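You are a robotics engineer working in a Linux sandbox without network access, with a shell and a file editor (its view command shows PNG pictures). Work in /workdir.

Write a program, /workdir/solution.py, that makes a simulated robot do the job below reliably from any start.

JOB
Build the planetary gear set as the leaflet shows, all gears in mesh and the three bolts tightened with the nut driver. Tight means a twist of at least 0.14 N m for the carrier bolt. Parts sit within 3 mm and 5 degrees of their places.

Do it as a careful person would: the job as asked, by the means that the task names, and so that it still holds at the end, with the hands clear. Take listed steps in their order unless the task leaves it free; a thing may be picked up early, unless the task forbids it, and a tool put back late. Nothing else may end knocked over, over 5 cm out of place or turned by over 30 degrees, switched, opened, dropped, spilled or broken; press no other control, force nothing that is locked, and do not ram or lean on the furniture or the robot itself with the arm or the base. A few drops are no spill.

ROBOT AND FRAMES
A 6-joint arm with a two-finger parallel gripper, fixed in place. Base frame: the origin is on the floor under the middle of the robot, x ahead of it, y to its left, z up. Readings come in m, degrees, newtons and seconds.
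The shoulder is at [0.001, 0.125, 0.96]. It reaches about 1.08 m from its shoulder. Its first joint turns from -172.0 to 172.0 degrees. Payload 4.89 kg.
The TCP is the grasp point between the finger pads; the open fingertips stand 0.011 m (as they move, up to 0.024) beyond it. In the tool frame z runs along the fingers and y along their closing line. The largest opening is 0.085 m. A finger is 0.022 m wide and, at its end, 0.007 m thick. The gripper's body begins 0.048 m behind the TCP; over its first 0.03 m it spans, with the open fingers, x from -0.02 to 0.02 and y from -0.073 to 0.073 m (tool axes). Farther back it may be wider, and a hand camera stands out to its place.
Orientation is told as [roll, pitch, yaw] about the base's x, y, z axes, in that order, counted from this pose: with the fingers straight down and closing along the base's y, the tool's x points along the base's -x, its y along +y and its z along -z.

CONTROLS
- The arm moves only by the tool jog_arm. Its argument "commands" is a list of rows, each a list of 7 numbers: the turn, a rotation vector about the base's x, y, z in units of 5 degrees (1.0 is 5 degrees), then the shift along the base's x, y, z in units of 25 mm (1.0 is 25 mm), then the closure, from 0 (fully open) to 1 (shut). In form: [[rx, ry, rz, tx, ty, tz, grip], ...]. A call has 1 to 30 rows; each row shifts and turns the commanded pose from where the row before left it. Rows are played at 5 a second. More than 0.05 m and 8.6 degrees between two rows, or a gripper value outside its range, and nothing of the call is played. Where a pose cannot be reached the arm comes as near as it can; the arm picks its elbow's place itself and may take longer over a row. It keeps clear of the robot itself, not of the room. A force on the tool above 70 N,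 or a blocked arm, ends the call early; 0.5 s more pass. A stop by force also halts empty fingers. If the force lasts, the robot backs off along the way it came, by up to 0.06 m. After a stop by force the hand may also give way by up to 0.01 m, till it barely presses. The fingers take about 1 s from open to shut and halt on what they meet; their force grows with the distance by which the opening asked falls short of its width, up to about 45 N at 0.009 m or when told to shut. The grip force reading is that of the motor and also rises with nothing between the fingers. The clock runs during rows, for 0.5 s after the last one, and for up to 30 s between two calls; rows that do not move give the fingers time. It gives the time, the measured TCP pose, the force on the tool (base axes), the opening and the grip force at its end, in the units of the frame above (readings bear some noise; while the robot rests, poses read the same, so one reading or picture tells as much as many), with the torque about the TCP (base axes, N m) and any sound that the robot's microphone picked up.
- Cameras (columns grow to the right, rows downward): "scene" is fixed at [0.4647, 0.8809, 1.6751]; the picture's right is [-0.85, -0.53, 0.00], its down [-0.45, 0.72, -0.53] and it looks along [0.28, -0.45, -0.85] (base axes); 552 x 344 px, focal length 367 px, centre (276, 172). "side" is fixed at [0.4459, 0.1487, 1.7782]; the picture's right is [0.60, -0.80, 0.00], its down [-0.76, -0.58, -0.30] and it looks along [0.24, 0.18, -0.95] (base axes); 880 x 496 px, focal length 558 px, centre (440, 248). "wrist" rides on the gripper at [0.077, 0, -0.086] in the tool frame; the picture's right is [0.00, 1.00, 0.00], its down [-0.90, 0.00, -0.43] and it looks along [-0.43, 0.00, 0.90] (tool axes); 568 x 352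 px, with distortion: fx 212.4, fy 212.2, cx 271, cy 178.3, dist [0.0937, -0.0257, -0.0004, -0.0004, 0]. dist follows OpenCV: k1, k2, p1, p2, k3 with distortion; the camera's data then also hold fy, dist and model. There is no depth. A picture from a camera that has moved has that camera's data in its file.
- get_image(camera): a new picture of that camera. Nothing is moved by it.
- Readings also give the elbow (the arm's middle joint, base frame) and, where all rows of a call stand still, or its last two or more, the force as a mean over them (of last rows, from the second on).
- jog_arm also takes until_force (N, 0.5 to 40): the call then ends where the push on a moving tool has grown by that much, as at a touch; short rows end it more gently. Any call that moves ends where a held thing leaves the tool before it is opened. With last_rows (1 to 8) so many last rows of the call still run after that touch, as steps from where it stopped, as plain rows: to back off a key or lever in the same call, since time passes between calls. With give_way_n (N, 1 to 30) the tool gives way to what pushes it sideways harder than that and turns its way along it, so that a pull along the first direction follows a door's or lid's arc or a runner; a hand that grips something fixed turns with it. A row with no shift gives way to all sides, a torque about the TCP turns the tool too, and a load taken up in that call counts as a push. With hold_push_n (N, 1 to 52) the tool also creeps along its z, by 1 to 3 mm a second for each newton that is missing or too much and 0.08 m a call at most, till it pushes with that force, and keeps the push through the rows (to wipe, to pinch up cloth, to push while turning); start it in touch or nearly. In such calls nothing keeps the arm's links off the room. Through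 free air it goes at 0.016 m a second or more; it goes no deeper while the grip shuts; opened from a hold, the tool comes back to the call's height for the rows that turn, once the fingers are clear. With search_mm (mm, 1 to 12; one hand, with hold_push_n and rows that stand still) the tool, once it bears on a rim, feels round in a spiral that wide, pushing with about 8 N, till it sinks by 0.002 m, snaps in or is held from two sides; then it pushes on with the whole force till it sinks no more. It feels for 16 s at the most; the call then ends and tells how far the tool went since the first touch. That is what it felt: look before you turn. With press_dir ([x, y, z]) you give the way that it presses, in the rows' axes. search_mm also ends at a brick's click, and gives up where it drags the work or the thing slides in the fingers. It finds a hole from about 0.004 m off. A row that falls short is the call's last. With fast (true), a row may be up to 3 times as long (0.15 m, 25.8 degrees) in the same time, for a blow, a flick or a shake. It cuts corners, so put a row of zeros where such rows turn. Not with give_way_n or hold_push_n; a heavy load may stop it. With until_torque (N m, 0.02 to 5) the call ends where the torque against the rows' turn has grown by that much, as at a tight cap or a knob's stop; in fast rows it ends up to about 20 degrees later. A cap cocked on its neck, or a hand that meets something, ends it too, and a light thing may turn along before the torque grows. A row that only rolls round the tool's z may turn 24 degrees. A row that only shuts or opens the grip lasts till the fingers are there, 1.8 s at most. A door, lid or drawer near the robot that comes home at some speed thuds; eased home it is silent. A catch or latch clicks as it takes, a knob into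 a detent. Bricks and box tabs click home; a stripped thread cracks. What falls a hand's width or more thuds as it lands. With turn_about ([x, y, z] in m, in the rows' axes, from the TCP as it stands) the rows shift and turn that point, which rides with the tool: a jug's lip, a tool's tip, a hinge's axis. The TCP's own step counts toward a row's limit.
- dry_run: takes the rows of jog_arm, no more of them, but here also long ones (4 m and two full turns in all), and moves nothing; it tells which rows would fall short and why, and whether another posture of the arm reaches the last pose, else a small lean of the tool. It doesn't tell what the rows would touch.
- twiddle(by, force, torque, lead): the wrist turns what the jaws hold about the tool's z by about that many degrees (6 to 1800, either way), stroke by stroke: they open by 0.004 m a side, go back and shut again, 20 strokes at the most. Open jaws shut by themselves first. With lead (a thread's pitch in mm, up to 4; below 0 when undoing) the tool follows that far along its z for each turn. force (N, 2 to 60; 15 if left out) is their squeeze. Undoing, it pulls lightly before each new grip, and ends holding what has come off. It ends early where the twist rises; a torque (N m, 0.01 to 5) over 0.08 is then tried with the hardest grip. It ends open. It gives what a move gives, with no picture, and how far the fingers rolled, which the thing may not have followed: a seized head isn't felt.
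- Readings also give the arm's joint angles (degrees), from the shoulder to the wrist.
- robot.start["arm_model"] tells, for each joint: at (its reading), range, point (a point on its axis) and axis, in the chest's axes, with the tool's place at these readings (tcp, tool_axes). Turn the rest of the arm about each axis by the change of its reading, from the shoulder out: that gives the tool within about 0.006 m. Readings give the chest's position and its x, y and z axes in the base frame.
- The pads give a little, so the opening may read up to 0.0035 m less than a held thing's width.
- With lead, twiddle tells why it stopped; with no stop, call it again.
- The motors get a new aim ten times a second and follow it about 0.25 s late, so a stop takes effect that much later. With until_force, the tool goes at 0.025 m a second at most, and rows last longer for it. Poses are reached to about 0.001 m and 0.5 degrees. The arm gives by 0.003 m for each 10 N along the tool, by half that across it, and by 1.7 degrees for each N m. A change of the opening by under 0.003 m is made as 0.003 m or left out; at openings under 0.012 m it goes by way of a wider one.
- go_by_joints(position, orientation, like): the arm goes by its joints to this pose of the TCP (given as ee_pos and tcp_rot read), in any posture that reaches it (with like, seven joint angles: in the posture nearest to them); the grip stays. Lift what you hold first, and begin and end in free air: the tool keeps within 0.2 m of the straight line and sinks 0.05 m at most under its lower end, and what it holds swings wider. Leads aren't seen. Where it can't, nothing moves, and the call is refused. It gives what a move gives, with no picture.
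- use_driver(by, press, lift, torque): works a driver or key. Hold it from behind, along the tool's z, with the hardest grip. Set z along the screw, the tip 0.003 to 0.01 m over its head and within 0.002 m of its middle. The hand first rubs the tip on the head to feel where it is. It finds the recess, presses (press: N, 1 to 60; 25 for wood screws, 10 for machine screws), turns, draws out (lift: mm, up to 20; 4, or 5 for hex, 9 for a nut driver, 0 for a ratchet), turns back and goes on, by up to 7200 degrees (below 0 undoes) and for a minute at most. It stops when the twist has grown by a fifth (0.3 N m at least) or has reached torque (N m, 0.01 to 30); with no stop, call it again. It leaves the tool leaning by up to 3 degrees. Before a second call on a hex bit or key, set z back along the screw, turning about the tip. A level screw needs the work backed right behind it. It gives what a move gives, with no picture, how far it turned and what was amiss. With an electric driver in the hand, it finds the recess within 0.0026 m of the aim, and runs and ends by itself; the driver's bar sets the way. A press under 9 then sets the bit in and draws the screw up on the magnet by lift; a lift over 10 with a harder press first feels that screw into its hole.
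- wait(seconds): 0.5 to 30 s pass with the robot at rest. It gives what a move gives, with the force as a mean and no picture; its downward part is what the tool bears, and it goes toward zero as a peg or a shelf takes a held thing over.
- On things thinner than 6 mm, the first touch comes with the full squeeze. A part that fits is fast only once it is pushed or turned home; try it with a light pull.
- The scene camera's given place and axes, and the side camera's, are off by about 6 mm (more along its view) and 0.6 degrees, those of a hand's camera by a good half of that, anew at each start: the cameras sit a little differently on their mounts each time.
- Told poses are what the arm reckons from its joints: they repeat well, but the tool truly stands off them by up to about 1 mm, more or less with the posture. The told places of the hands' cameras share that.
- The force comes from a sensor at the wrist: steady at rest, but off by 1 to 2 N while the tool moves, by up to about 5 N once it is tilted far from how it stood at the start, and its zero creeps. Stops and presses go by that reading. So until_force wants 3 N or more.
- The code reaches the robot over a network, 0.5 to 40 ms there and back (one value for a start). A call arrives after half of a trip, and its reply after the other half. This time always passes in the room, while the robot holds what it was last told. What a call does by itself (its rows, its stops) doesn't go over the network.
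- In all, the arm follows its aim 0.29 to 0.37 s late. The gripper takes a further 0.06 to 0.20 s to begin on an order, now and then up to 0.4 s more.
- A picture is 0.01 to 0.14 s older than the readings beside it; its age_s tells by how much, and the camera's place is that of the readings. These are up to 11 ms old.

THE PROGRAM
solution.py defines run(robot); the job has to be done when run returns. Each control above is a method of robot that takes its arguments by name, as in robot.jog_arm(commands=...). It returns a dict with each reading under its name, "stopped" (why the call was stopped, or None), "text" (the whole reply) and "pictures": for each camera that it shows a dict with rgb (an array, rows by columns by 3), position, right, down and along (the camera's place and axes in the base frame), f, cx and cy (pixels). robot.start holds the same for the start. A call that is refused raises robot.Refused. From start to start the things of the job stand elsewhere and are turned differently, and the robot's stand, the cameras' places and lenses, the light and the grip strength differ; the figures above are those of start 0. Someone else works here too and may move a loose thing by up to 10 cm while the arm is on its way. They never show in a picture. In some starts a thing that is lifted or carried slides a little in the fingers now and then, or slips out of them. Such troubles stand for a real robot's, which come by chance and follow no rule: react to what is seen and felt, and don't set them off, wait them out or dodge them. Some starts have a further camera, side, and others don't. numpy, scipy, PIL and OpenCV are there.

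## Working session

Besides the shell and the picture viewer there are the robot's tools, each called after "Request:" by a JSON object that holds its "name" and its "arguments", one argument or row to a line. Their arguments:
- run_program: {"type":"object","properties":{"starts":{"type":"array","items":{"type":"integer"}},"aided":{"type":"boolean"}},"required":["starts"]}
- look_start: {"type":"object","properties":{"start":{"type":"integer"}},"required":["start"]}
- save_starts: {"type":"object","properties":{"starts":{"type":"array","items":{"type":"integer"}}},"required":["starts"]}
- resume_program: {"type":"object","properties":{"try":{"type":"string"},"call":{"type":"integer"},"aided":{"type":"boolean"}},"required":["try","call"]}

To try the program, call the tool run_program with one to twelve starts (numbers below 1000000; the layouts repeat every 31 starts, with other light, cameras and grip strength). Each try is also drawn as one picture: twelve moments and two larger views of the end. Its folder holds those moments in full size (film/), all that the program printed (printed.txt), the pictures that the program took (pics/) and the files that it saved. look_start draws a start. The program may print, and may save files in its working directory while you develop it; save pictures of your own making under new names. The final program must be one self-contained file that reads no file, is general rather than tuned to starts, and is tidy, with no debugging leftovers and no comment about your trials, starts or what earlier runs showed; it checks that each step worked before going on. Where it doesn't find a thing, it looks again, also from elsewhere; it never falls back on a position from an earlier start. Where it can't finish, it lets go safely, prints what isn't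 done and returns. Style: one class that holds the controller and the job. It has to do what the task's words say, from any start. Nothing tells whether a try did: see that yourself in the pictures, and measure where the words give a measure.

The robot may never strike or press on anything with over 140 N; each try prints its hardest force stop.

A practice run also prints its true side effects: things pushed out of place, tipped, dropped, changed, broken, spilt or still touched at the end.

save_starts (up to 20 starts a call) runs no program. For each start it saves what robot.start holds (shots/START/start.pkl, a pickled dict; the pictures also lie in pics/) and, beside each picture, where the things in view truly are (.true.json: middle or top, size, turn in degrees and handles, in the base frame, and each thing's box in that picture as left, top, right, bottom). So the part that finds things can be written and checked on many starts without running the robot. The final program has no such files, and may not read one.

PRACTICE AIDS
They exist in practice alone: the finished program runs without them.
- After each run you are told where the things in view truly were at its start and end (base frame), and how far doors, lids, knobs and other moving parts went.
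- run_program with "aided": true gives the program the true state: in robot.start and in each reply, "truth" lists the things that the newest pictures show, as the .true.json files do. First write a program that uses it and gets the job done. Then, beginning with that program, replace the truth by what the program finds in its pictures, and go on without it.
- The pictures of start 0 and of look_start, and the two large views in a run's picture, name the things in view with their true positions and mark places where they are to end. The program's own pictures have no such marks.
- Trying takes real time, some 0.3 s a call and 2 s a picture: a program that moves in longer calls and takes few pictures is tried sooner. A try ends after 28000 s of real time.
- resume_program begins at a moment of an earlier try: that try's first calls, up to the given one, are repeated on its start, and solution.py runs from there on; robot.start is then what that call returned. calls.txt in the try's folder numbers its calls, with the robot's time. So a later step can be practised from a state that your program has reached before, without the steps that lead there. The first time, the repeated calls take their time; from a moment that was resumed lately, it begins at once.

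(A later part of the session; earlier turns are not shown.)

```bash
cd /workdir && sed -n 331,640p src/g_builder.py
```

```text
        hole = max(RACK_HOLES, key=lambda hole: min(level_gap(taken, to_world(block.pose, hole)).min(), 40))
        goal = self.way_to_seat(block, frame(hole + (RACK_TOP - depth) * UP), np.arange(0, 360, 10))
        self.views_over(shifted(hand_holding(self.held.grip, compose(block.pose, goal)), 30 * UP), block)
        self.insert(compose(block.pose, goal), depth)
        self.let_go(8)
        pose = compose(block.pose, frame(hole + (RACK_TOP - SHANK_LENGTH) * UP, goal.axes))
        self.things.append(Record(kind=BOLT, shape=BOLT_HEAD, pose=pose, score=1, checked=True))
        self.rise(35)
        return self.things[-1]

    def stand_driver(self):
        """Puts the held driver into its stand, turned as it was."""
        stand = self.the(STAND)
        self.views_over(shifted(hand_holding(self.held.grip, frame(stand.pose.origin)), 55 * UP), stand)
        self.insert(frame(stand.pose.origin), 22)
        self.let_go(12)
        self.things.append(Record(kind=DRIVER, shape=DRIVER.shape, pose=frame(stand.pose.origin), score=1, checked=True))
        self.rise(60)
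        self.measure(self.things[-1], [self.look()])
        return self.things[-1]

    def put_down(self):
        """Frees the hand of what it holds, and gives that thing."""
        if self.held.kind is DRIVER:
            return self.stand_driver()
        if self.held.kind is BOLT and self.held.purpose != MOVE:
            return self.stand_in_rack()
        return self.set_down()

    def take(self, kind):
        """Takes a loose part of a kind, first moving it or standing it up if it can't be fitted as it is."""
        thing = None
        for _ in range(8):
            if thing is None or thing.kind is not kind:
                thing = self.choose(kind)
            grasp = self.approach(thing)
            if thing.kind is kind:
                self.pick(thing, grasp)
                if grasp.purpose == FIT:
                    return
                thing = self.put_down()
        raise RuntimeError(f"the {kind.name} couldn't be brought into the hand")

    def choose(self, kind):
        """The loose thing that is most likely of a kind."""
        likely = [thing for thing in self.things if thing.kind is kind]
        if kind.side_grip:
            likely += [thing for thing in self.things if thing.kind.side_grip and not thing.checked]
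        if not likely:
            raise RuntimeError(f"no loose {kind.name} is in sight")
        return min(likely, key=lambda thing: (thing.kind is not kind, thing.score < 0.35, level_gap(thing.pose.origin, SHOULDER)))

    # ------------------------------------------------------------ fitting

    def way_to_seat(self, base, seat, spins):
        """A seat in a thing, turned by that one of the spins which leaves the hand the most room."""
        relief, opening, options = self.relief(without=base), self.held.width + 6, []
        for spin in spins:
            goal = compose(seat, frame(ORIGIN, turned(spin)))
            hand = hand_holding(self.held.grip, compose(base.pose, goal))
            margin = margin_at(relief, hand, opening)
            if margin:
                cost = crowding(base, hand, opening) + 1 / margin + 0.001 * abs(wrap(hand[3] - bearing(hand[:3] - SHOULDER)))
                options.append((cost, spin, goal))
        if not options:
            raise RuntimeError(f"the hand has no room to seat the {self.held.kind.name}")
        return min(options)[-1]

    def check_grip(self, views):
        """Measures the held part's pose in the fingers."""
        kind, grip = self.held.kind, self.held.grip
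        local = suited([changed(view, eye=relative(view.tool, frame(view.eye)).origin, axes=view.axes @ view.tool.axes)
                        for view in views], kind)
        pivot = (fingertip(self.held.width) - 5) * UP
        guesses, radius, slack = [grip], 3, (2, 2, 0, 0, 0, 2 * (kind is PLATE))
        if kind is RING:
            guesses = [nudged(grip, np.array([0, 0, 0, sag, 0, 0]), pivot) for sag in np.arange(-5, 5.1, 0.5)]
            radius, slack = 1, (0.3, 0.5, 0.2, 2, 1, 1)
        elif kind in (BOLT, DRIVER):
            return
        self.held.grip = refine(local, kind.shape, search(local, kind.shape, guesses, radius, 0.5), slack, pivot)

    def views_over(self, hand, thing):
        """Two views from over a hand pose, in which a thing and the held part are measured."""
        views = [self.look_from(self.beside(hand)), self.look_from(hand)]
        self.check_grip(views)
        views = [self.past_load(view) for view in views]
        self.measure(thing, views)
        return views

    def planet_phase(self, views):
        """The mean angle by which the fitted planets' teeth stand off the carrier's axes."""
        carrier = self.the(CARRIER)
        phases = [tooth_phase(views, compose(carrier.pose, frame(pin + GEAR_SEAT * UP)), PLANET.teeth) for pin in PINS]
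        teeth = PLANET.teeth.count
        return bearing(sum(clarity * heading(teeth * phase) for phase, clarity in phases)) / teeth

    def bring(self, pose):
        """Moves the held part to a pose, as exactly as the arm's steps allow."""
        goal = hand_holding(self.held.grip, pose)
        goal[3] = self.aim[3] + wrap(goal[3] - self.aim[3])
        for _ in range(3):
            self.move(goal)
            if level_gap(pose.origin, compose(hand_frame(self.hand), self.held.grip).origin) < 0.65:
                break

    def insert(self, seat, depth):
        """Lowers the held part into a seat that it meets at a depth above it, feeling round if it lands on a rim."""
        kind = self.held.kind
        mouth = frame(seat.origin + (depth + 3) * UP, seat.axes)
        height = hand_holding(self.held.grip, seat)[2]
        shifts = np.vstack([ORIGIN, circle(1.0, count=4), circle(1.8, count=6)])
        if abs(self.held.grip.axes[2, 2]) < 0.95 and kind is BOLT:
            shifts = corners((0,), (0, 1.3, -1.3), (0, 1.7, -1.7, 3.4, -3.4, 5.1, -5.1))[:, ::-1]
        for shift in shifts:
            self.bring(frame(mouth.origin + turned(self.aim[3]) @ shift, mouth.axes))
            left = self.lower(height - 1.5, 8) - 1.5
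            if 2 < left < depth - 6:
                left = self.lower(height - 1.5, 15) - 1.5
            if left < 2 or (left < depth - 8 and kind in (WASHER, NEEDLE, PLANET, THRUST)):
                return
            self.move(np.array([*self.aim[:2], height + depth + 3, *self.aim[3:]]))
        raise RuntimeError(f"the {kind.name} doesn't go into its seat")

    def fit(self, kind, seat, depth):
        """Takes a part and puts it into a seat, which is given in the carrier's frame."""
        self.take(kind)
        if kind is RING:
            self.check_grip([self.look()])
        carrier = self.the(CARRIER)
        period = kind.period or (360 / kind.teeth.count if kind.teeth else 5)
        drop = 5.0 if kind is WASHER else 0.0
        goal = self.way_to_seat(carrier, frame(seat.origin + drop * UP, seat.axes), np.arange(0, 360, period))
        hover = hand_holding(self.held.grip, compose(carrier.pose, goal))
        views = self.views_over(shifted(hover, max(depth + 12, 35) * UP), carrier)
        if kind in (SUN, RING):
            ratio = PLANET.teeth.count / kind.teeth.count * (1 if kind is RING else -1)
            goal = compose(goal, frame(ORIGIN, turned(ratio * self.planet_phase(views))))
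        self.insert(compose(carrier.pose, goal), depth - drop)
        if kind is BOLT:
            self.start_thread()
        else:
            self.let_go()
        self.rise(45)
        self.confirm(kind, seat)

    def start_thread(self):
        """Gives the held bolt its first turn with the fingers, which end open."""
        self.held = None
        self.read(self.robot.twiddle(by=360, lead=THREAD_PITCH))
        self.aim, self.closure = self.hand.copy(), 1 - self.opening / FULL_OPENING

    def sits(self, kind, seat, view):
        """Whether a view shows a part of a kind in a seat."""
        carrier = self.the(CARRIER)
        shape = assembly_shape(self.fitted) + placed(kind.shape, seat, 0)
        carrier.pose = refine([view], shape, carrier.pose, (2, 2, 0, 0, 0, 2))
        shape = [changed(piece, weight=0) for piece in carrier.shape] + placed(kind.shape, seat)
        pose = refine(suited([view], kind), shape, carrier.pose, (2, 2, 0, 0, 0, 0))
        return score_of(suited([view], kind), shape, pose) > 0.3 and level_gap(pose.origin, carrier.pose.origin) < 2.2

    def confirm(self, kind, seat):
        """Sees that a part sits in its seat, from other sides too if need be, and counts it as fitted."""
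        carrier = self.the(CARRIER)
        others = [unwound(shifted(self.aim + turn * YAW, 10 * UP)) for turn in (90, -90)]
        views = itertools.chain([self.look()], map(self.look_from, filter(reachable, others)))
        if not any(self.sits(kind, seat, view) for view in views):
            raise RuntimeError(f"the {kind.name} doesn't sit in its seat")
        self.fitted.append(Record(kind=kind, seat=seat, carrier_spin=spin_of(carrier.pose)))
        carrier.shape = assembly_shape(self.fitted)

    # ------------------------------------------------------------ tightening

    def tighten(self, post):
        """Runs a started bolt down with the nut driver, stroke by stroke, and draws it tight."""
        if not self.held:
            self.take(DRIVER)
        carrier, seat = self.the(CARRIER), frame(post + SOCKET_SEAT * UP)
        goal = compose(carrier.pose, self.way_to_seat(carrier, seat, np.arange(0, 360, 30)))
        self.views_over(shifted(hand_holding(self.held.grip, goal), 45 * UP), carrier)
        home = to_world(carrier.pose, seat.origin) + self.held.grip.origin[2] * UP
        self.move(np.array([*(home + 28 * UP), self.aim[3], 0, 0]))
        slide = max(self.lower(home[2] + SOCKET_DEPTH, 4) - THREAD_LENGTH, 0)
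        self.held.grip.origin[2] += slide
        home += slide * UP
        shifts = itertools.cycle(np.vstack([circle(1.3, count=6), ORIGIN, circle(2.6, count=8), ORIGIN]))
        shift, lowest = ORIGIN, np.inf
        for _ in range(26):
            if self.stroke(home + shift):
                self.rise(25)
                bolt = next(part for part in self.fitted if part.kind is BOLT and level_gap(part.seat.origin, post) < 1)
                bolt.seat = frame(post + TIGHT_TIP * UP)
                carrier.shape = assembly_shape(self.fitted)
                return
            if self.hand[2] > home[2] + SOCKET_DEPTH - 3:
                shift = shift if self.hand[2] < lowest - 0.3 else next(shifts)
                lowest = min(lowest, self.hand[2])
        self.rise(25)
        raise RuntimeError("a bolt doesn't come tight")

    def stroke(self, home):
        """Lifts the driver, winds the wrist back and turns the bolt; tells whether that has made it tight.

        home is the place of the hand when the socket sits on the tight bolt.
        """
        height = min(self.hand[2] + SOCKET_DEPTH + 3, home[2] + SOCKET_DEPTH + THREAD_LENGTH + 3)
        self.move(np.array([*home[:2], height, self.aim[3], 0, 0]))
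        wound = arm_at(self.aim).swing + 162
        self.follow([self.aim + turn * YAW for turn in np.linspace(0, wound - self.aim[3], 17)[1:]])
        rest = self.reply["moment"][2]
        if self.play([self.aim - turn * YAW for turn in range(10, 301, 10)], hold_push_n=DRIVER_PUSH, until_torque=0.1):
            self.aim[2] = self.hand[2] - GIVE_PER_NEWTON * DRIVER_PUSH
            return False
        self.lower(self.hand[2] - SOCKET_DEPTH, 6)
        for _ in range(int(min(170 - arm_at(self.aim).twist, 36) / 3)):
            self.play([self.aim - 3 * YAW] * 3)
            if self.reply["moment"][2] - rest > FINAL_TWIST:
                self.move(self.aim + 3 * YAW)
                return True
        return False

    # ------------------------------------------------------------ the job

    def steps(self):
        """The leaflet's steps, each with what it achieves."""
        def fitting(kind, places, height, depth, spin=0.0):
            for place in places:
                seat = frame(place + height * UP, turned(spin))
                yield f"fit a {kind.name}", functools.partial(self.fit, kind, seat, depth)

        yield "find the parts", lambda: self.calibrate(self.survey())
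        yield from fitting(WASHER, [ORIGIN], CARRIER_FLOOR, 15)
        yield from fitting(WASHER, PINS, CARRIER_FLOOR, 25)
        yield from fitting(NEEDLE, PINS, GEAR_SEAT, 23)
        yield from fitting(PLANET, PINS, GEAR_SEAT, 23)
        yield from fitting(SUN, [ORIGIN], GEAR_SEAT, 18)
        yield from fitting(RING, [ORIGIN], CARRIER_FLOOR, 20, 3.75)
        yield from fitting(PLATE, [ORIGIN], POST_TOP, 37)
        yield from fitting(BOLT, POSTS, TIGHT_TIP + THREAD_LENGTH, 10)
        for post in POSTS:
            yield "tighten a bolt", functools.partial(self.tighten, post)
        yield "put the nut driver back", lambda: self.held and self.stand_driver()
        yield from fitting(THRUST, [ORIGIN], POST_TOP + PLATE.height, 17)

    def back_off(self):
        """Takes the hand straight up, as far as it goes, to where it is clear of all parts."""
        self.aim = self.hand.copy()
        self.play(self.line(self.aim, shifted(self.aim, max(self.bench + 170 - self.aim[2], 0) * UP), 15))

    def recover(self):
        """Draws the hand back, looks over the bench anew and puts down a part that is still in the fingers."""
        self.back_off()
        self.survey()
        if self.held and self.held.kind is not DRIVER:
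            self.put_down()

    def attempt(self, step):
        """Does a step, trying anew after a trouble; gives the last trouble if it can't be done."""
        trouble = None
        for _ in range(5):
            try:
                if trouble:
                    self.recover()
                step()
                return None
            except (RuntimeError, ValueError, self.robot.Refused) as error:
                trouble = error
        return trouble

    def withdraw(self):
        """Lets go safely of whatever is held and takes the hand clear."""
        if self.held and self.attempt(lambda: self.held and self.put_down()) and self.held:
            self.lower(self.landing(self.aim)[2] - 2, 4)
            self.let_go(12)
        self.back_off()

    def build(self):
        steps = list(self.steps())[self.done:]
        while steps:
            trouble = self.attempt(steps[0][1])
            if trouble:
                print(f"Stopped because {trouble}. Not done: {'; '.join(name for name, _ in steps)}.")
                break
            steps.pop(0)
            self.done += 1
        else:
            print("The gear set is built and its bolts are tight.")
        self.withdraw()


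def run(robot):
    GearSetBuilder(robot).build()
```

```bash
cd /workdir && cat src/c_*.py src/d_*.py
```

```text
# ---------------------------------------------------------------- pictures

def project(view, points):
    """Pixel positions of points of the base frame."""
    local = (points - view.eye) @ view.axes.T
    depth = np.maximum(local[..., 2], 1.0)
    x, y = local[..., 0] / depth, local[..., 1] / depth
    k1, k2, p1, p2, k3 = view.dist
    r2 = np.minimum(x * x + y * y, 3.0)
    gain = 1 + r2 * (k1 + r2 * (k2 + r2 * k3))
    u = x * gain + 2 * p1 * x * y + p2 * (r2 + 2 * x * x)
    v = y * gain + 2 * p2 * x * y + p1 * (r2 + 2 * y * y)
    return np.stack([view.cx + view.fx * u, view.cy + view.fy * v], axis=-1)


def sample(image, pixels, outside=0.0):
    """Interpolated values of an image at pixel positions."""
    where = [pixels[..., 1], pixels[..., 0]]
    if image.ndim == 2:
        return ndimage.map_coordinates(image, where, order=1, cval=outside)
    return np.stack([sample(image[..., k], pixels, outside) for k in range(image.shape[2])], axis=-1)


def mounted(view, mount):
    """A view whose camera stands at its told place, corrected by the mount's shift and turn."""
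    return changed(view, eye=view.told.origin + mount[:3] @ view.told.axes,
                   axes=Rotation.from_rotvec(mount[3:], degrees=True).as_matrix() @ view.told.axes)


def edges_of(image):
    """An image with its grain and a field whose complex values hold twice the angle of its edges."""
    slope = (cv2.Sobel(image, cv2.CV_32F, 1, 0) + 1j * cv2.Sobel(image, cv2.CV_32F, 0, 1)) / 8
    power = (np.abs(slope) ** 2).sum(axis=2)
    grain = float(np.sqrt(np.median(power))) + 0.3
    field = (slope ** 2).sum(axis=2) / (power + (2.5 * grain) ** 2)
    return dict(image=image, grain=grain, edges=field.astype(np.complex64))


def make_view(picture, mount):
    """A picture with its camera, its colour ratios against the green bench and its edges."""
    left, _, right = np.linalg.svd([picture["right"], picture["down"], picture["along"]])
    image = cv2.GaussianBlur(picture["rgb"].astype(np.float32), (0, 0), 0.7)
    logs = np.log(image + 8)
    red, blue, light = logs[..., 0] - logs[..., 1], logs[..., 2] - logs[..., 1], logs.mean(axis=2)
    green = (red < -0.08) & (blue < 0) & (red + blue < -0.25)
    red, blue = (ratio - (np.median(ratio[green]) if green.any() else -0.25) for ratio in (red, blue))
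    view = Record(
        told=frame(1000 * np.asarray(picture["position"]), left @ right),
        fx=picture["f"], fy=picture.get("fy", picture["f"]), cx=picture["cx"], cy=picture["cy"],
        dist=picture.get("dist", np.zeros(5)), red=red, blue=blue, light=light,
        clear=np.pad(np.ones((len(red) - 4, len(red[0]) - 4), np.float32), 2),
        hues=edges_of(np.dstack([25 * light, 100 * red, 60 * blue])), **edges_of(image))
    return mounted(view, mount)


def suited(views, kind):
    """The views with the edges that show a kind best: brass shows by its hue, and shadows have none."""
    return [changed(view, **view.hues) for view in views] if kind.colour == "brass" else views


def hidden(view, solids):
    """A copy of a view in which the outlines of these convex point sets count as unseen."""
    clear = view.clear.copy()
    for points in solids:
        hull = cv2.convexHull(np.clip(project(view, points), -4000, 4000).round().astype(np.int32))
        cv2.fillConvexPoly(clear, hull, 0.0)
        cv2.polylines(clear, [hull], True, 0.0, 2)
    return changed(view, clear=clear)


def covered(points, eye, shape):
    """Which points the round pieces of a shape hide from an eye, all in the shape's frame."""
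    hides = np.zeros(len(points), bool)
    rays = eye - points
    climbs = np.where(np.abs(rays[:, 2]) < 1e-6, 1e-6, rays[:, 2])
    for piece in shape:
        if piece.bottom is None or piece.radius is None:
            continue
        ends = (np.array([[piece.bottom + 0.3], [piece.top - 0.3]]) - points[:, 2]) / climbs
        enter, leave = np.clip(np.sort(ends, axis=0), 0, 1)
        starts, runs = (points - piece.middle)[:, :2], rays[:, :2]
        closest = np.clip(-(starts * runs).sum(axis=1) / ((runs ** 2).sum(axis=1) + 1e-9), enter, leave)
        near, first, last = (np.linalg.norm(starts + share[:, None] * runs, axis=1) for share in (closest, enter, leave))
        hides |= (leave > enter) & (near < piece.radius - 0.4) & (np.maximum(first, last) > piece.inner + 0.4)
    return hides


def outline(shape, pose, view):
    """The visible edges of a shape: points in its own frame, their pixels and their outward directions."""
    eye = (view.eye - pose.origin) @ pose.axes
    rows = []
    for piece in (piece for piece in shape if piece.weight > 0):
        walled = piece.bottom is not None and piece.radius is not None
        for z, facing in ((piece.top, 1), (piece.bottom, -1))[:1 + walled]:
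            points = piece.rim + z * UP
            face_seen = facing * (eye[2] - z) > 0
            wall_seen = ((eye - points) * piece.normals).sum(axis=1) > 0
            weights = np.where(wall_seen != face_seen, 1.0, 0.5 * face_seen) if walled else np.full(len(points), face_seen)
            rows.append((points, np.cross(UP, piece.normals), piece.normals,
                         np.full(len(points), piece.dark), weights * piece.weight))
        if walled:
            heights = np.arange(piece.bottom + 0.5, piece.top, 0.8)[:, None] * UP
            for side in np.outer([1, -1], unit(np.cross(UP, eye - piece.middle))):
                count = len(heights)
                rows.append((piece.middle + piece.radius * side + heights, np.tile(UP, (count, 1)),
                             np.tile(side, (count, 1)), np.zeros(count, bool), np.full(count, piece.weight)))
    columns = [np.concatenate(column) for column in zip(*rows)]
    keep = (columns[-1] > 0) & ~covered(columns[0], eye, shape)
    points, tangents, normals, dark, weights = (column[keep] for column in columns)
    pixels, ahead, outward = project(view, to_world(pose, [points, points + 0.1 * tangents, points + 0.1 * normals]))
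    across = unit(ahead - pixels)[:, ::-1] * [1, -1]
    across *= np.where((across * (outward - pixels)).sum(axis=1) < 0, -1, 1)[:, None]
    return Record(points=points, pixels=pixels, across=across, dark=dark, weights=weights)


def agreement(view, pixels, across, weights):
    """Mean agreement, from -1 to 1, of the picture's edges with model edges at these pixels."""
    height, width = view.clear.shape
    columns = np.clip(pixels[..., 0].round().astype(int), 0, width - 1)
    rows = np.clip(pixels[..., 1].round().astype(int), 0, height - 1)
    seen = view.clear[rows, columns] * weights
    match = (view.edges[rows, columns] * (across[:, 0] - 1j * across[:, 1]) ** 2).real
    return (match * seen).sum(axis=-1) / np.maximum(seen.sum(axis=-1), 0.35 * weights.sum() + 1e-9)


def search(views, shape, guesses, radius, step=1.0):
    """The best of these poses, each shifted level by up to radius."""
    ticks = np.arange(-int(radius / step), int(radius / step) + 1) * step
    shifts = corners(ticks, ticks, (0,))
    shifts = shifts[np.linalg.norm(shifts, axis=1) <= radius]
    scores = np.zeros((len(guesses), len(shifts)))
    for (row, pose), view in itertools.product(enumerate(guesses), views):
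        edges = outline(shape, pose, view)
        pixels = project(view, to_world(pose, edges.points) + shifts[:, None])
        scores[row] += agreement(view, pixels, edges.across, edges.weights)
    row, column = np.unravel_index(scores.argmax(), scores.shape)
    return frame(guesses[row].origin + shifts[column], guesses[row].axes)


def nearest_edges(view, edges, reach):
    """For each model point, the place of the picture's edge across it, and a weight."""
    ticks = np.arange(-reach - 1, reach + 1.01, 0.25)
    lines = edges.pixels[:, None] + ticks[:, None] * edges.across[:, None]
    profile = sample(view.image, lines)
    steps, ticks = profile[:, 6:] - profile[:, :-6], ticks[3:-3]
    strength = np.linalg.norm(steps, axis=2) * (~edges.dark[:, None] | (steps.sum(axis=2) > 0))
    peaks = (strength[:, 1:-1] >= strength[:, :-2]) & (strength[:, 1:-1] > strength[:, 2:])
    merit = peaks * strength[:, 1:-1] * np.exp(-0.5 * (ticks[1:-1] / (0.6 * reach)) ** 2)
    rows, best = np.arange(len(merit)), merit.argmax(axis=1) + 1
    before, peak, after = (strength[rows, best + k] for k in (-1, 0, 1))
    offsets = ticks[best] + 0.125 * (before - after) / np.minimum(before - 2 * peak + after, -1e-6)
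    usable = (merit.max(axis=1) > 0) & (sample(view.clear, lines).min(axis=1) > 0.99)
    weights = usable * edges.weights * np.clip(peak / (6 * view.grain) - 0.3, 0, 1)
    return edges.pixels + (usable * offsets)[:, None] * edges.across, weights


def score_of(views, shape, pose):
    outlines = [outline(shape, pose, view) for view in views]
    return float(np.mean([agreement(view, edges.pixels, edges.across, edges.weights)
                          for view, edges in zip(views, outlines)]))


def refine(views, shape, pose, slack, pivot=None):
    """Fits a shape to the edges in some views.

    slack says how far the pose may be off: along x, y, z and about x, y, z.
    """
    def posed(change):
        return nudged(pose, change * slack, pivot)

    def misses(change):
        moved = posed(change)
        return np.concatenate([((project(view, to_world(moved, edges.points)) - places) * edges.across).sum(axis=1)
                               for view, edges, (places, _) in zip(views, outlines, matches)])

    change = np.zeros(6)
    for reach in (2.5, 2.0, 1.5, 1.5):
        outlines = [outline(shape, posed(change), view) for view in views]
        matches = [nearest_edges(view, edges, reach) for view, edges in zip(views, outlines)]
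        trust = np.concatenate([weights for _, weights in matches])
        errors = misses(change)
        slopes = np.stack([(misses(change + 0.01 * row) - errors) / 0.01 for row in np.eye(6)], axis=1)
        step = np.zeros(6)
        for _ in range(4):
            weighted = slopes.T * trust / (1 + ((errors + slopes @ step) / (0.25 * reach)) ** 2)
            step = -np.linalg.solve(weighted @ slopes + np.eye(6), weighted @ errors + change)
        change += step
    return posed(change)


def fit_mount(views, poses, marks):
    """The camera's true mount and a part's pose, from the poses at which it appears in several views."""
    pixels = [project(view, to_world(pose, marks)) for view, pose in zip(views, poses)]
    level = frame(poses[0].origin, turned(spin_of(poses[0])))
    slack = np.array([8, 8, 8, 0.05, 0.05, 5, 4, 4, 5, 0.4, 0.4, 0.4])

    def misses(change):
        points = to_world(nudged(level, (change * slack)[:6]), marks)
        errors = [project(mounted(view, (change * slack)[6:]), points) - seen for view, seen in zip(views, pixels)]
        return np.concatenate([np.ravel(errors) / 0.5, change])

    change = optimize.least_squares(misses, np.zeros(12), loss="soft_l1").x * slack
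    return change[6:], nudged(level, change[:6])


def tooth_phase(views, pose, teeth):
    """The angle of a gear's teeth about its axis, in its own frame, and how clearly they show."""
    angles = np.arange(720) * 0.5
    span = len(angles) // teeth.count
    total, seen = 0j, 1.0
    for view, radius in itertools.product(views, teeth.radii):
        pixels = project(view, to_world(pose, circle(radius, teeth.z, len(angles))))
        clear = ndimage.minimum_filter1d(sample(view.clear, pixels) > 0.99, span, mode="wrap")
        values = sample(view.light, pixels) + 1.5 * sample(view.red, pixels)
        values -= ndimage.uniform_filter1d(values, span, mode="wrap")
        total += (clear * values * np.exp(1j * np.radians(teeth.count * angles))).sum()
        seen += clear.sum()
    return np.degrees(np.angle(total)) / teeth.count, abs(total) / seen

# ---------------------------------------------------------------- the bench from above

def chart_of(low, high, cell):
    """A grid of square cells over a part of the level plane."""
    xs, ys = (np.arange(low[k], high[k], cell, dtype=np.float32) for k in (0, 1))
    points = np.stack([*np.meshgrid(xs, ys), np.zeros((len(ys), len(xs)), np.float32)], axis=-1)
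    return Record(low=np.array(low[:2], float), cell=cell, points=points, size=points.shape[:2])


def cells_of(chart, points):
    """The column and row of the cells in which these points lie."""
    cells = ((np.asarray(points)[..., :2] - chart.low) / chart.cell).round().astype(np.int32)
    return np.clip(cells, 0, np.array(chart.size[::-1], np.int32) - 1)


def look_up(chart, values, points):
    cells = cells_of(chart, points)
    return values[cells[..., 1], cells[..., 0]]


def area_of(chart, points):
    """The cells within the convex outline of some points."""
    return cv2.fillConvexPoly(np.zeros(chart.size, np.uint8), cv2.convexHull(cells_of(chart, points)), 1) > 0


def depth_within(chart, area):
    """The distance of each cell of an area from its border."""
    return chart.cell * cv2.distanceTransform(area.astype(np.uint8), cv2.DIST_L2, 5)


def largest_patch(area):
    labels, count = ndimage.label(area)
    if count == 0:
        return area
    return labels == 1 + np.bincount(labels.ravel())[1:].argmax()


def colours_at(views, chart, height):
    """For each view, the colour ratios and the light of a level plane, and the cells that it sees well."""
    points = chart.points + np.float32(height * UP)
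    for view in views:
        pixels = project(view, points).astype(np.float32)
        layers = cv2.remap(np.dstack([view.red, view.blue, view.light, view.clear]), pixels, None, cv2.INTER_LINEAR)
        seen = (layers[..., 3] > 0.99) & (level_gap(points, view.eye) < 1.4 * (view.eye[2] - height))
        yield layers[..., 0], layers[..., 1], layers[..., 2], seen


def bare_bench(views, chart, height):
    """The cells in which any view sees the bench top itself."""
    bare = np.zeros(chart.size, bool)
    for red, blue, _, seen in colours_at(views, chart, height):
        bare |= seen & (np.hypot(red, blue) < 0.11)
    return largest_patch(depth_within(chart, bare) > 1.5 * chart.cell)


def colour_maps(views, chart, height):
    """Maps, from 0 to 1, of how much each cell shows the colours that the things have."""
    tests = (("steel", 8, lambda red, blue, light: np.minimum(np.hypot(red, blue) / 0.25, (0.55 - red) / 0.15)),
             ("wood", 8, lambda red, blue, light: (red - 0.35) / 0.15),
             ("brass", 12, lambda red, blue, light: (-blue - 0.355 * red) / 0.25),
             ("bronze", 12, lambda red, blue, light: (red - 0.62) / 0.15),
             ("dark", 12, lambda red, blue, light: -light / 0.8),
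             ("blue", 85, lambda red, blue, light: (blue - red - 0.4) / 0.3))
    maps = {}
    for lift, group in itertools.groupby(tests, key=lambda test: test[1]):
        group, count = list(group), np.full(chart.size, 0.01, np.float32)
        for red, blue, light, seen in colours_at(views, chart, height + lift):
            bench = seen & (np.hypot(red, blue) < 0.11)
            light = light - (np.median(light[bench]) if bench.any() else 0)
            count += seen
            for name, _, test in group:
                maps[name] = maps.get(name, 0) + seen * np.clip(test(red, blue, light), 0, 1)
        for name, _, _ in group:
            maps[name] = (maps[name] / count).astype(np.float32)
    return maps


def likely_spots(chart, colour, band, count):
    """The places where a colour fills a band of radii and not what lies round that band."""
    ticks = np.arange(-int((band[1] + 10) / chart.cell), int((band[1] + 10) / chart.cell) + 1) * chart.cell
    radii = np.hypot(*np.meshgrid(ticks, ticks))
    inside = (radii >= band[0]) & (radii <= band[1])
    around = (radii >= band[0] - 20) & (radii <= band[1] + 10) & (np.abs(radii - np.clip(radii, *band)) > 4)
    response = cv2.filter2D(colour, -1, (inside / inside.sum() - around / around.sum()).astype(np.float32))
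    spots = []
    while len(spots) < count and response.max() > 0.06:
        spots.append(chart.points[np.unravel_index(response.argmax(), chart.size)].astype(float))
        response[level_gap(chart.points, spots[-1]) < band[1] + 8] = 0
    return spots


def best_views(views, point, count=4):
    """Those of the views that show a point from nearest by."""
    showing = [view for view in views if sample(view.clear, project(view, point + circle(12, count=6))).min() > 0.99]
    return sorted(showing, key=lambda view: np.linalg.norm(view.eye - point))[:count]


def recognise(views, kind, shape, guesses, radius):
    """The thing of a kind that fits the views best near some guessed poses."""
    views = suited(views, kind)
    pose = search(views, shape, guesses, radius, max(1.25, radius / 12))
    lean = 8 if 45 < lean_of(pose) < 135 else 0
    pose = refine(views, shape, pose, (3, 3, 1.5, lean, lean, 8 if kind.period or lean else 0))
    return Record(kind=kind, shape=shape, pose=pose, score=score_of(views, shape, pose), checked=False)


def settled(views, thing, floor):
    """A thing that is fitted anew as resting on a floor, unless it lies on its side and is seen to be propped up."""
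    views, lying = suited(views, thing.kind), 45 < lean_of(thing.pose) < 135
    points = np.vstack(bodies(thing.kind.shape, thing.pose))
    foot = points[points[:, 2].argmin()] if lean_of(thing.pose) > 45 else thing.pose.origin
    ray = foot - views[-1].eye
    shift = ray * (floor - foot[2]) / ray[2]
    lean = 3 * (lying and thing.kind is BOLT)
    slack = (2, 2, 0, lean, lean, 2 * bool(thing.kind.period or lying))
    pose = refine(views, thing.shape, frame(thing.pose.origin + shift, thing.pose.axes), slack, foot + shift)
    score = score_of(views, thing.shape, pose)
    return thing if lying and score < thing.score - 0.12 else changed(thing, pose=pose, score=score)


def floor_at(spot, bench, things):
    """The height of the level surface on which a small thing at this spot rests."""
    for thing in things:
        local = relative(thing.pose, frame(spot)).origin
        if thing.kind is BLOCK and level_gap(RACK_HOLES, local).min() < 7:
            return bench + RACK_TOP - SHANK_LENGTH
        if thing.kind is BLOCK and abs(local[0]) < 105 and abs(local[1]) < 55:
            return bench + (PEG_TOP if level_gap(PEGS, local).min() < 11 else BLOCK_TOP)
        if thing.kind is CARRIER and level_gap(local, ORIGIN) < CARRIER.radius:
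            return bench + CARRIER_FLOOR
    return bench


def find_block(views, chart, wood, bench):
    patch = largest_patch(wood > 0.5)
    if patch.sum() * chart.cell ** 2 < 8000:
        return []
    middle, size, angle = cv2.minAreaRect(chart.points[patch][:, :2].astype(np.float32))
    spot = np.array([*middle, bench])
    guesses = [frame(spot, turned(angle + 90 * (size[0] < size[1]) + turn)) for turn in (0, 180)]
    return [recognise(best_views(views, spot), BLOCK, BLOCK.shape, guesses, 8)]


def candidates_at(views, kind, spot, fitted):
    """What a thing of a kind would be like at a spot: one candidate, or none if no view shows the spot."""
    views = best_views(views, spot + kind.height / 2 * UP)
    shape, guesses = kind.shape, resting_poses(kind, spot)
    if kind is CARRIER and fitted:
        shape = assembly_shape(fitted)
        guesses = [frame(spot, turned(fitted[-1].carrier_spin + turn)) for turn in range(-60, 60, 6)]
    return [recognise(views, kind, shape, guesses, 8)] if views else []


def find_things(views, chart, bench, fitted, held):
    """The things on the bench, other than the parts that are fitted to the carrier or held."""
    def missing(kind):
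        return kind.count - sum(part.kind is kind for part in (*things, *fitted, *held))

    maps = colour_maps(views, chart, bench)
    maps["brass"] = np.maximum(maps["brass"], 0.6 * maps["steel"])
    things = find_block(views, chart, maps["wood"], bench)
    for group in ((CARRIER, RING, PLATE), (DRIVER,), (STAND,), (SUN, PLANET, THRUST), (WASHER,), (NEEDLE, BOLT)):
        count, candidates = sum(map(missing, group)), []
        for kind in filter(missing, group):
            spots = [thing.pose.origin.copy() for thing in things if kind is STAND and thing.kind is DRIVER]
            for spot in spots or likely_spots(chart, maps[kind.colour], kind.band, count + 4):
                spot[2] = floor_at(spot, bench, things)
                candidates += candidates_at(views, kind, spot, fitted)
        for thing in sorted(candidates, key=lambda thing: -thing.score):
            spare = thing.kind.colour == "brass"
            if thing.score > 0.2 and missing(thing.kind) + spare > 0 and not any(overlap(thing, other) for other in things):
                things.append(thing)
                gaps = level_gap(chart.points, middle_of(thing))
                for colour in maps.values():
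                    colour[(gaps < thing.kind.radius + 5) & (gaps > thing.kind.band[0] - 8)] = 0
    return things


def overlap(thing, other):
    """Whether two things would take up the same room."""
    gap = level_gap(middle_of(thing), middle_of(other))
    if other.kind is BLOCK:
        return thing.kind.radius > 20 and gap < BLOCK.radius
    if thing.kind is STAND and other.kind is DRIVER or other.kind is RING and gap + thing.kind.radius < RING.band[0]:
        return False
    return gap < 0.85 * (thing.kind.radius + other.kind.radius)
```

```bash
cd /workdir && cat dev/wrap.py dev/res.sh dev/lg.sh dev/seg.sh dev/replay.py dev/va.py
```

```text
# ================= development wrapper (not part of the final file)
import pickle, time, traceback, os
np.set_printoptions(precision=2,suppress=True,linewidth=200)
LOG=open('log.txt','w')
def log(*a): print(*a,file=LOG,flush=True)
MAXT=7
TN={'blue nut driver':'nut driver','tool block':"driver's stand",'planet carrier':'carrier','bronze thrust washer':'bronze washer','carrier bolt':'bolt'}
def ov(view,shape,pose,n=240,label='',half=None,dots=True):
    e=outline(shape,pose,view); uv=e.pixels
    if len(uv)==0: uv=project(view,pose.origin[None])
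    c=(uv.min(0)+uv.max(0))/2; half=half or max((uv.max(0)-uv.min(0)).max()*0.75,22)
    k=n/2/half; M=np.array([[1/k,0,c[0]-half],[0,1/k,c[1]-half]])
    a=cv2.warpAffine(view.image[:,:,::-1].copy(),M,(n,n),flags=cv2.INTER_CUBIC|cv2.WARP_INVERSE_MAP)
    a=(255*(np.clip(a,0,255)/255.)**0.7).astype(np.uint8)
    if dots:
        for q,ok in list(zip((uv-c+half)*k,sample(view.clear,uv)))[::2]:
            if ok>.5: cv2.circle(a,tuple(np.round(q).astype(int)),1,(255,0,255),-1)
    cv2.putText(a,label,(3,12),0,.4,(0,255,255),1)
    return a
def strip(r): return {**r,'pictures':{c:{a:b for a,b in p.items() if a!='rgb'} for c,p in r.get('pictures',{}).items()}}
KNOWN={'time','chest axes','chest position','grasp_force','contact_force',"joints allow a turn about the tool's z of",'tcp_rot','pictures','moment','elbow','mean force','opening','truth','text','joint angles','ee_pos','fingers rolled','strokes'}
class Proxy:
    def __init__(s,robot): s._r=robot; s.start=robot.start; s.Refused=robot.Refused; s.n=0; s.truth=robot.start.get('truth'); s.pics=[]; s.calls=[('start',{},strip(robot.start))]
    def __getattr__(s,name):
        f=getattr(s._r,name)
        def g(**k):
            r=f(**k); s.n+=1; s.calls.append((name,k,strip(r)))
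            if name=='get_image':
                s.truth=r.get('truth'); return r
            odd={a:b for a,b in r.items() if a not in KNOWN and not a.startswith('stopped')}
            if odd: log('ODD #%d'%s.n,odd)
            s.state={a:r[a] for a in ('ee_pos','tcp_rot','opening') if a in r}
            o={a:b for a,b in k.items() if a!='commands'}
            extra=r['text'].split('chest axes')[-1].split('\n',1)[-1][:400].replace('\n',' | ') if name not in('jog_arm','wait') else ''
            log('   #%d %s %s %s t=%.0f'%(s.n,name[:3],len(k.get('commands',[])),o or '',r['time']),np.array(r['ee_pos'])*1000,np.array(r['tcp_rot'][::-1]),'F',r['contact_force'],'M',r['moment'],'op %.1f'%(r['opening']*1000),r['grasp_force'],(r['stopped'] or '').replace('the force on the tool changed by as much as was asked','FORCE').split('; the commanded')[0][:160],r.get('sound') or '','REACH' if 'out of reach' in r['text'] else '',extra)
            return r
        return g
class Dev(GearSetBuilder):
    def __init__(s,robot):
        s.ims=[]; s.troubles=0; s.t0=time.time(); super().__init__(Proxy(robot)); s.robot.state=robot.start
    def true(s,kind,pose):
        T=[t for t in s.robot.truth or [] if TN.get(t['name'],t['name'])==kind.name]
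        if not T: return ''
        m=to_world(pose,kind.height/2*UP); t=min(T,key=lambda t:np.linalg.norm(np.array(t['centre'])*1000-m))
        per=kind.period or (360/kind.teeth.count if kind.teeth else 0)
        return 'TRUE d=%s tilt %s %s'%(m-np.array(t['centre'])*1000,t['tilt'],'dyaw %.1f'%wrap(spin_of(pose)-t['yaw'],per) if per else '')
    def take_stock(s,views):
        super().take_stock(views)
        log('STOCK #%d'%s.robot.n,len(views),'views;','; '.join('%s %.2f %s L%.0f'%(t.kind.name,t.score,middle_of(t).round().astype(int),lean_of(t.pose)) for t in s.things))
        h=s.relief().layers[0]; cv2.imwrite('relief%d.png'%s.robot.n,cv2.applyColorMap(np.clip(np.sqrt(np.maximum(h-s.bench,0))*18,0,255).astype(np.uint8),cv2.COLORMAP_INFERNO).T.swapaxes(0,2).transpose(1,0,2)[::-1,::-1])
    def calibrate(s,v):
        super().calibrate(v); log('CALIBRATED',s.mount,s.bench)
    def measure(s,thing,views):
        old=middle_of(thing)
        try: super().measure(thing,views)
        finally:
            for v in views[-(3 if len(views)>2 else 1):]: s.ims.append(ov(v,thing.shape,thing.pose,label='#%d %s %.2f'%(s.robot.n,thing.kind.name[:8],thing.score)))
        log('MEASURE #%d'%s.robot.n,thing.kind.name,'%.2f'%thing.score,middle_of(thing),'moved',middle_of(thing)-old,'lean %.1f spin %.1f'%(lean_of(thing.pose),spin_of(thing.pose)),s.true(thing.kind,thing.pose))
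    def pick(s,thing,g):
        log('PICK #%d'%s.robot.n,thing.kind.name,g.purpose,'cost %.1f'%g.cost,g.hand,g.opening); super().pick(thing,g)
    def check_grip(s,views):
        old=s.held.grip
        try: super().check_grip(views)
        finally:
            if s.held:
                new=s.held.grip; k=s.held.kind; w=compose(views[-1].tool,new)
                log('GRIP #%d'%s.robot.n,k.name,new.origin,'change',new.origin-old.origin,Rotation.from_matrix(new.axes@old.axes.T).as_rotvec(degrees=True),'score %.2f'%score_of(suited(views[-1:],k),k.shape,w),s.true(k,w))
                s.ims.append(ov(views[-1],k.shape,w,label='#%d held'%s.robot.n))
    def planet_phase(s,views):
        r=super().planet_phase(views); c=s.the(CARRIER)
        log('PHASE %.1f'%r,np.array([tooth_phase(views,compose(c.pose,frame(pin+GEAR_SEAT*UP)),PLANET.teeth) for pin in PINS]).ravel()); return r
    def look(s):
        s.view=super().look(); return s.view
    def sits(s,kind,seat,view):
        r=super().sits(kind,seat,view); c=s.the(CARRIER); w=compose(c.pose,seat)
        shape=[changed(piece, weight=0) for piece in c.shape] + placed(kind.shape, seat); pose=refine(suited([view], kind), shape, c.pose, (2, 2, 0, 0, 0, 0))
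        log('SITS #%d'%s.robot.n,kind.name,r,'%.2f gap %.1f'%(score_of(suited([view],kind),shape,pose),level_gap(pose.origin,c.pose.origin)),'clarity %.3f'%tooth_phase([view],w,kind.teeth)[1] if kind.teeth else ''); return r
    def attempt(s,step):
        def wrapped(f):
            def g():
                try: return f()
                except Exception as e:
                    log('TROUBLE #%d'%s.robot.n,repr(e),'in',[x.name for x in traceback.extract_tb(e.__traceback__)][1:])
                    if not isinstance(e,RuntimeError): log(traceback.format_exc())
                    s.robot.get_image(camera='scene'); s.look(); s.troubles+=1
                    log('TRUTH',[(t['name'][-9:],[round(1000*x) for x in t['centre']],t['tilt']) for t in s.robot.truth or []])
                    if s.troubles>MAXT: raise SystemError('too many troubles')
                    raise
            return g
        s.recover=wrapped(lambda: GearSetBuilder.recover(s))
        r=super().attempt(wrapped(step))
        if not r: s.done+=1; s.checkpoint(); s.done-=1
        return r
    def stroke(s,home):
        r=super().stroke(home); log('STROKE #%d'%s.robot.n,r,'level %.1f'%(s.hand[2]-home[2]),home,'real %.0fs'%(time.time()-s.t0)); return r
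    def confirm(s,kind,seat):
        try: super().confirm(kind,seat)
        finally:
            w=compose(s.the(CARRIER).pose,seat)
            s.ims.append(ov(s.view,kind.shape,w,label='#%d seated?'%s.robot.n,half=max(45,kind.radius*2.2)))
            log('CONFIRM #%d'%s.robot.n,kind.name,len(s.fitted),s.true(kind,w),'real %.0fs'%(time.time()-s.t0))
    def checkpoint(s):
        st={k:v for k,v in vars(s).items() if k not in('robot','ims','view','reply','t0','recover','troubles')}
        st['things']=[(t.kind.name,{a:b for a,b in vars(t).items() if a not in('kind','shape')}) for t in s.things]
        st['fitted']=[(p.kind.name,p.seat,p.carrier_spin) for p in s.fitted]
        st['chart']=(s.chart.low,s.chart.low+np.array(s.chart.size[::-1])*s.chart.cell-0.01,s.chart.cell)
        st['held']=s.held and (s.held.kind.name,{a:b for a,b in vars(s.held).items() if a!='kind'})
        st['heads']=[t.shape is BOLT_HEAD for t in s.things]; log('CK',s.robot.n)
        pickle.dump(st,open('ck%d.pkl'%s.robot.n,'wb'))
    def restore(s,path):
        st=pickle.load(open(path,'rb')); K={k.name:k for k in (BLOCK,CARRIER,RING,PLATE,DRIVER,STAND,SUN,PLANET,THRUST,WASHER,NEEDLE,BOLT)}; vars(s).update(st)
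        s.robot.n=int(path.split('ck')[-1][:-4]); s.read(s.robot.start); s.aim=s.hand.copy(); s.aim[4:]=0; s.chart=chart_of(*st['chart'])
        s.fitted=[Record(kind=K[n],seat=p,carrier_spin=c) for n,p,c in st['fitted']]
        s.things=[Record(kind=K[n],shape=assembly_shape(s.fitted) if n=='carrier' else K[n].shape,**d) for n,d in st['things']]
        if s.held: s.held=Record(kind=K[s.held[0]],**s.held[1]); s.aim=st['aim']
        for t,h in zip(s.things,st.get('heads',[])):
            if h: t.shape=BOLT_HEAD
    def finish_log(s):
        ims=s.ims
        for i in range(0,len(ims),28):
            part=ims[i:i+28]
            while len(part)%7: part.append(part[0]*0)
            cv2.imwrite('sheet%d.png'%(i//28),np.vstack([np.hstack(part[j:j+7]) for j in range(0,len(part),7)]))
        pickle.dump(s.robot.calls,open('calls.pkl','wb')); pickle.dump(s.mount,open('mount.pkl','wb'))
def run(robot):
    d=Dev(robot)
    try: main(d)
    except Exception:
        log(traceback.format_exc()); print(traceback.format_exc()[-300:])
    finally:
        log('END real %.0fs cpu %.0fs'%(time.time()-d.t0,time.process_time())); d.finish_log()
def main(d): d.build()
#!/bin/bash
# res.sh RUN CALL [extra body file]: dev build which resumes from a checkpoint
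cd /workdir; R=$(ls -d runs/$1*); { echo; echo "def main(d):"; echo "    d.restore('/workdir/$R/ck$2.pkl')"; if [ -n "$3" ]; then sed 's/^/    /' $3; else echo "    d.build()"; fi; } > /tmp/extra.py; ./mk.sh dev /tmp/extra.py; echo $R
#!/bin/bash
# lg.sh RUN : key lines
grep -v '^   #' /workdir/runs/$1*/log.txt | grep -v '^STOCK' | cut -c1-200
#!/bin/bash
# seg.sh RUNDIRSUFFIX FROM TO : log lines between two call numbers, short
awk -v a=$2 -v b=$3 'match($0,/#[0-9]+/){n=substr($0,RSTART+1,RLENGTH-1)+0} n>=a&&n<=b' /workdir/runs/$1/log.txt | grep -v '^TRUTH\|^STOCK\|^CK' | sed -e 's/  */ /g' -e "s/{'until_force': /{/" -e 's/stopped in row/stop/' -e 's/t=[0-9]* //' -e 's/ jog / /' | cut -c1-${4:-170}
"""replay(run, upto=None, own=False) -> (G, d): plays recorded replies into the current code."""
import sys,os,glob,pickle,traceback,numpy as np
from PIL import Image
class End(BaseException): pass
def calls_of(run):
    run=glob.glob('/workdir/runs/'+run+'*')[0]
    calls=pickle.load(open(run+'/calls.pkl','rb'))
    files=sorted(glob.glob(run+'/pics/*_wrist.png'),key=lambda f:int(os.path.basename(f).split('_')[0]))
    i=0
    for name,k,r in calls:
        if r['pictures']:
            if 'wrist' in r['pictures']: stem=files[i][:-len('wrist.png')]; i+=1
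            for c,p in r['pictures'].items(): p['file']=stem+c+'.png'
    return run,calls
def with_rgb(r):
    for p in r['pictures'].values(): p['rgb']=np.array(Image.open(p['file']).convert('RGB'))
    return r
class Fake:
    class Refused(Exception): pass
    def __init__(s,calls,upto): s.calls=calls; s.i=0; s.start=with_rgb(calls[0][2]); s.upto=upto or len(calls)-1
    def __getattr__(s,name):
        def g(**k):
            s.i+=1
            if s.i>s.upto: print('END at',s.i,name); raise End()
            n,k0,r=s.calls[s.i]
            if n!=name: print('DIVERGED at',s.i,name,n); raise End()
            return with_rgb(r)
        return g
def code(run=None):
    src=open(run+'/solution.py').read() if run else '\n'.join(open(f).read() for f in sorted(glob.glob('/workdir/src/*.py')))+open('/workdir/dev/wrap.py').read()
    os.makedirs('/tmp/rp',exist_ok=True); os.chdir('/tmp/rp'); open('sol.py','w').write(src)
    G={'__name__':'sol'}; exec(compile(src,'/tmp/rp/sol.py','exec'),G); return G
def replay(run,upto=None,own=False,main=None):
    run,calls=calls_of(run); G=code(run if own else None)
    d=G['Dev'](Fake(calls,upto)); G['frames']=[]
    try: (main or G['main'])(d)
    except BaseException as e:
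        if not isinstance(e,End): traceback.print_exc(limit=-3)
        tb=e.__traceback__; G['frames']={}
        while tb: G['frames'][tb.tb_frame.f_code.co_name]=tb.tb_frame.f_locals; tb=tb.tb_next
    return G,d
def views_at(run,nums):
    run,calls=calls_of(run); mount=pickle.load(open(run+'/mount.pkl','rb')); out=[]
    for n in nums:
        st=[c[2] for c in calls[:n] if 'ee_pos' in c[2] and c[0]!='get_image'][-1]; r=with_rgb(calls[n][2])
        hand=np.r_[np.array(st['ee_pos'])*1000,st['tcp_rot'][::-1]]; tool=hand_frame(hand); P=gripper(round(st['opening']*1000))
        v=hidden(make_view(r['pictures']['wrist'],mount),[to_world(tool,p) for p in P.fingers+P.linkage]); out.append(changed(v,tool=tool,truth=r.get('truth'),opening=st['opening']*1000))
    return out
```

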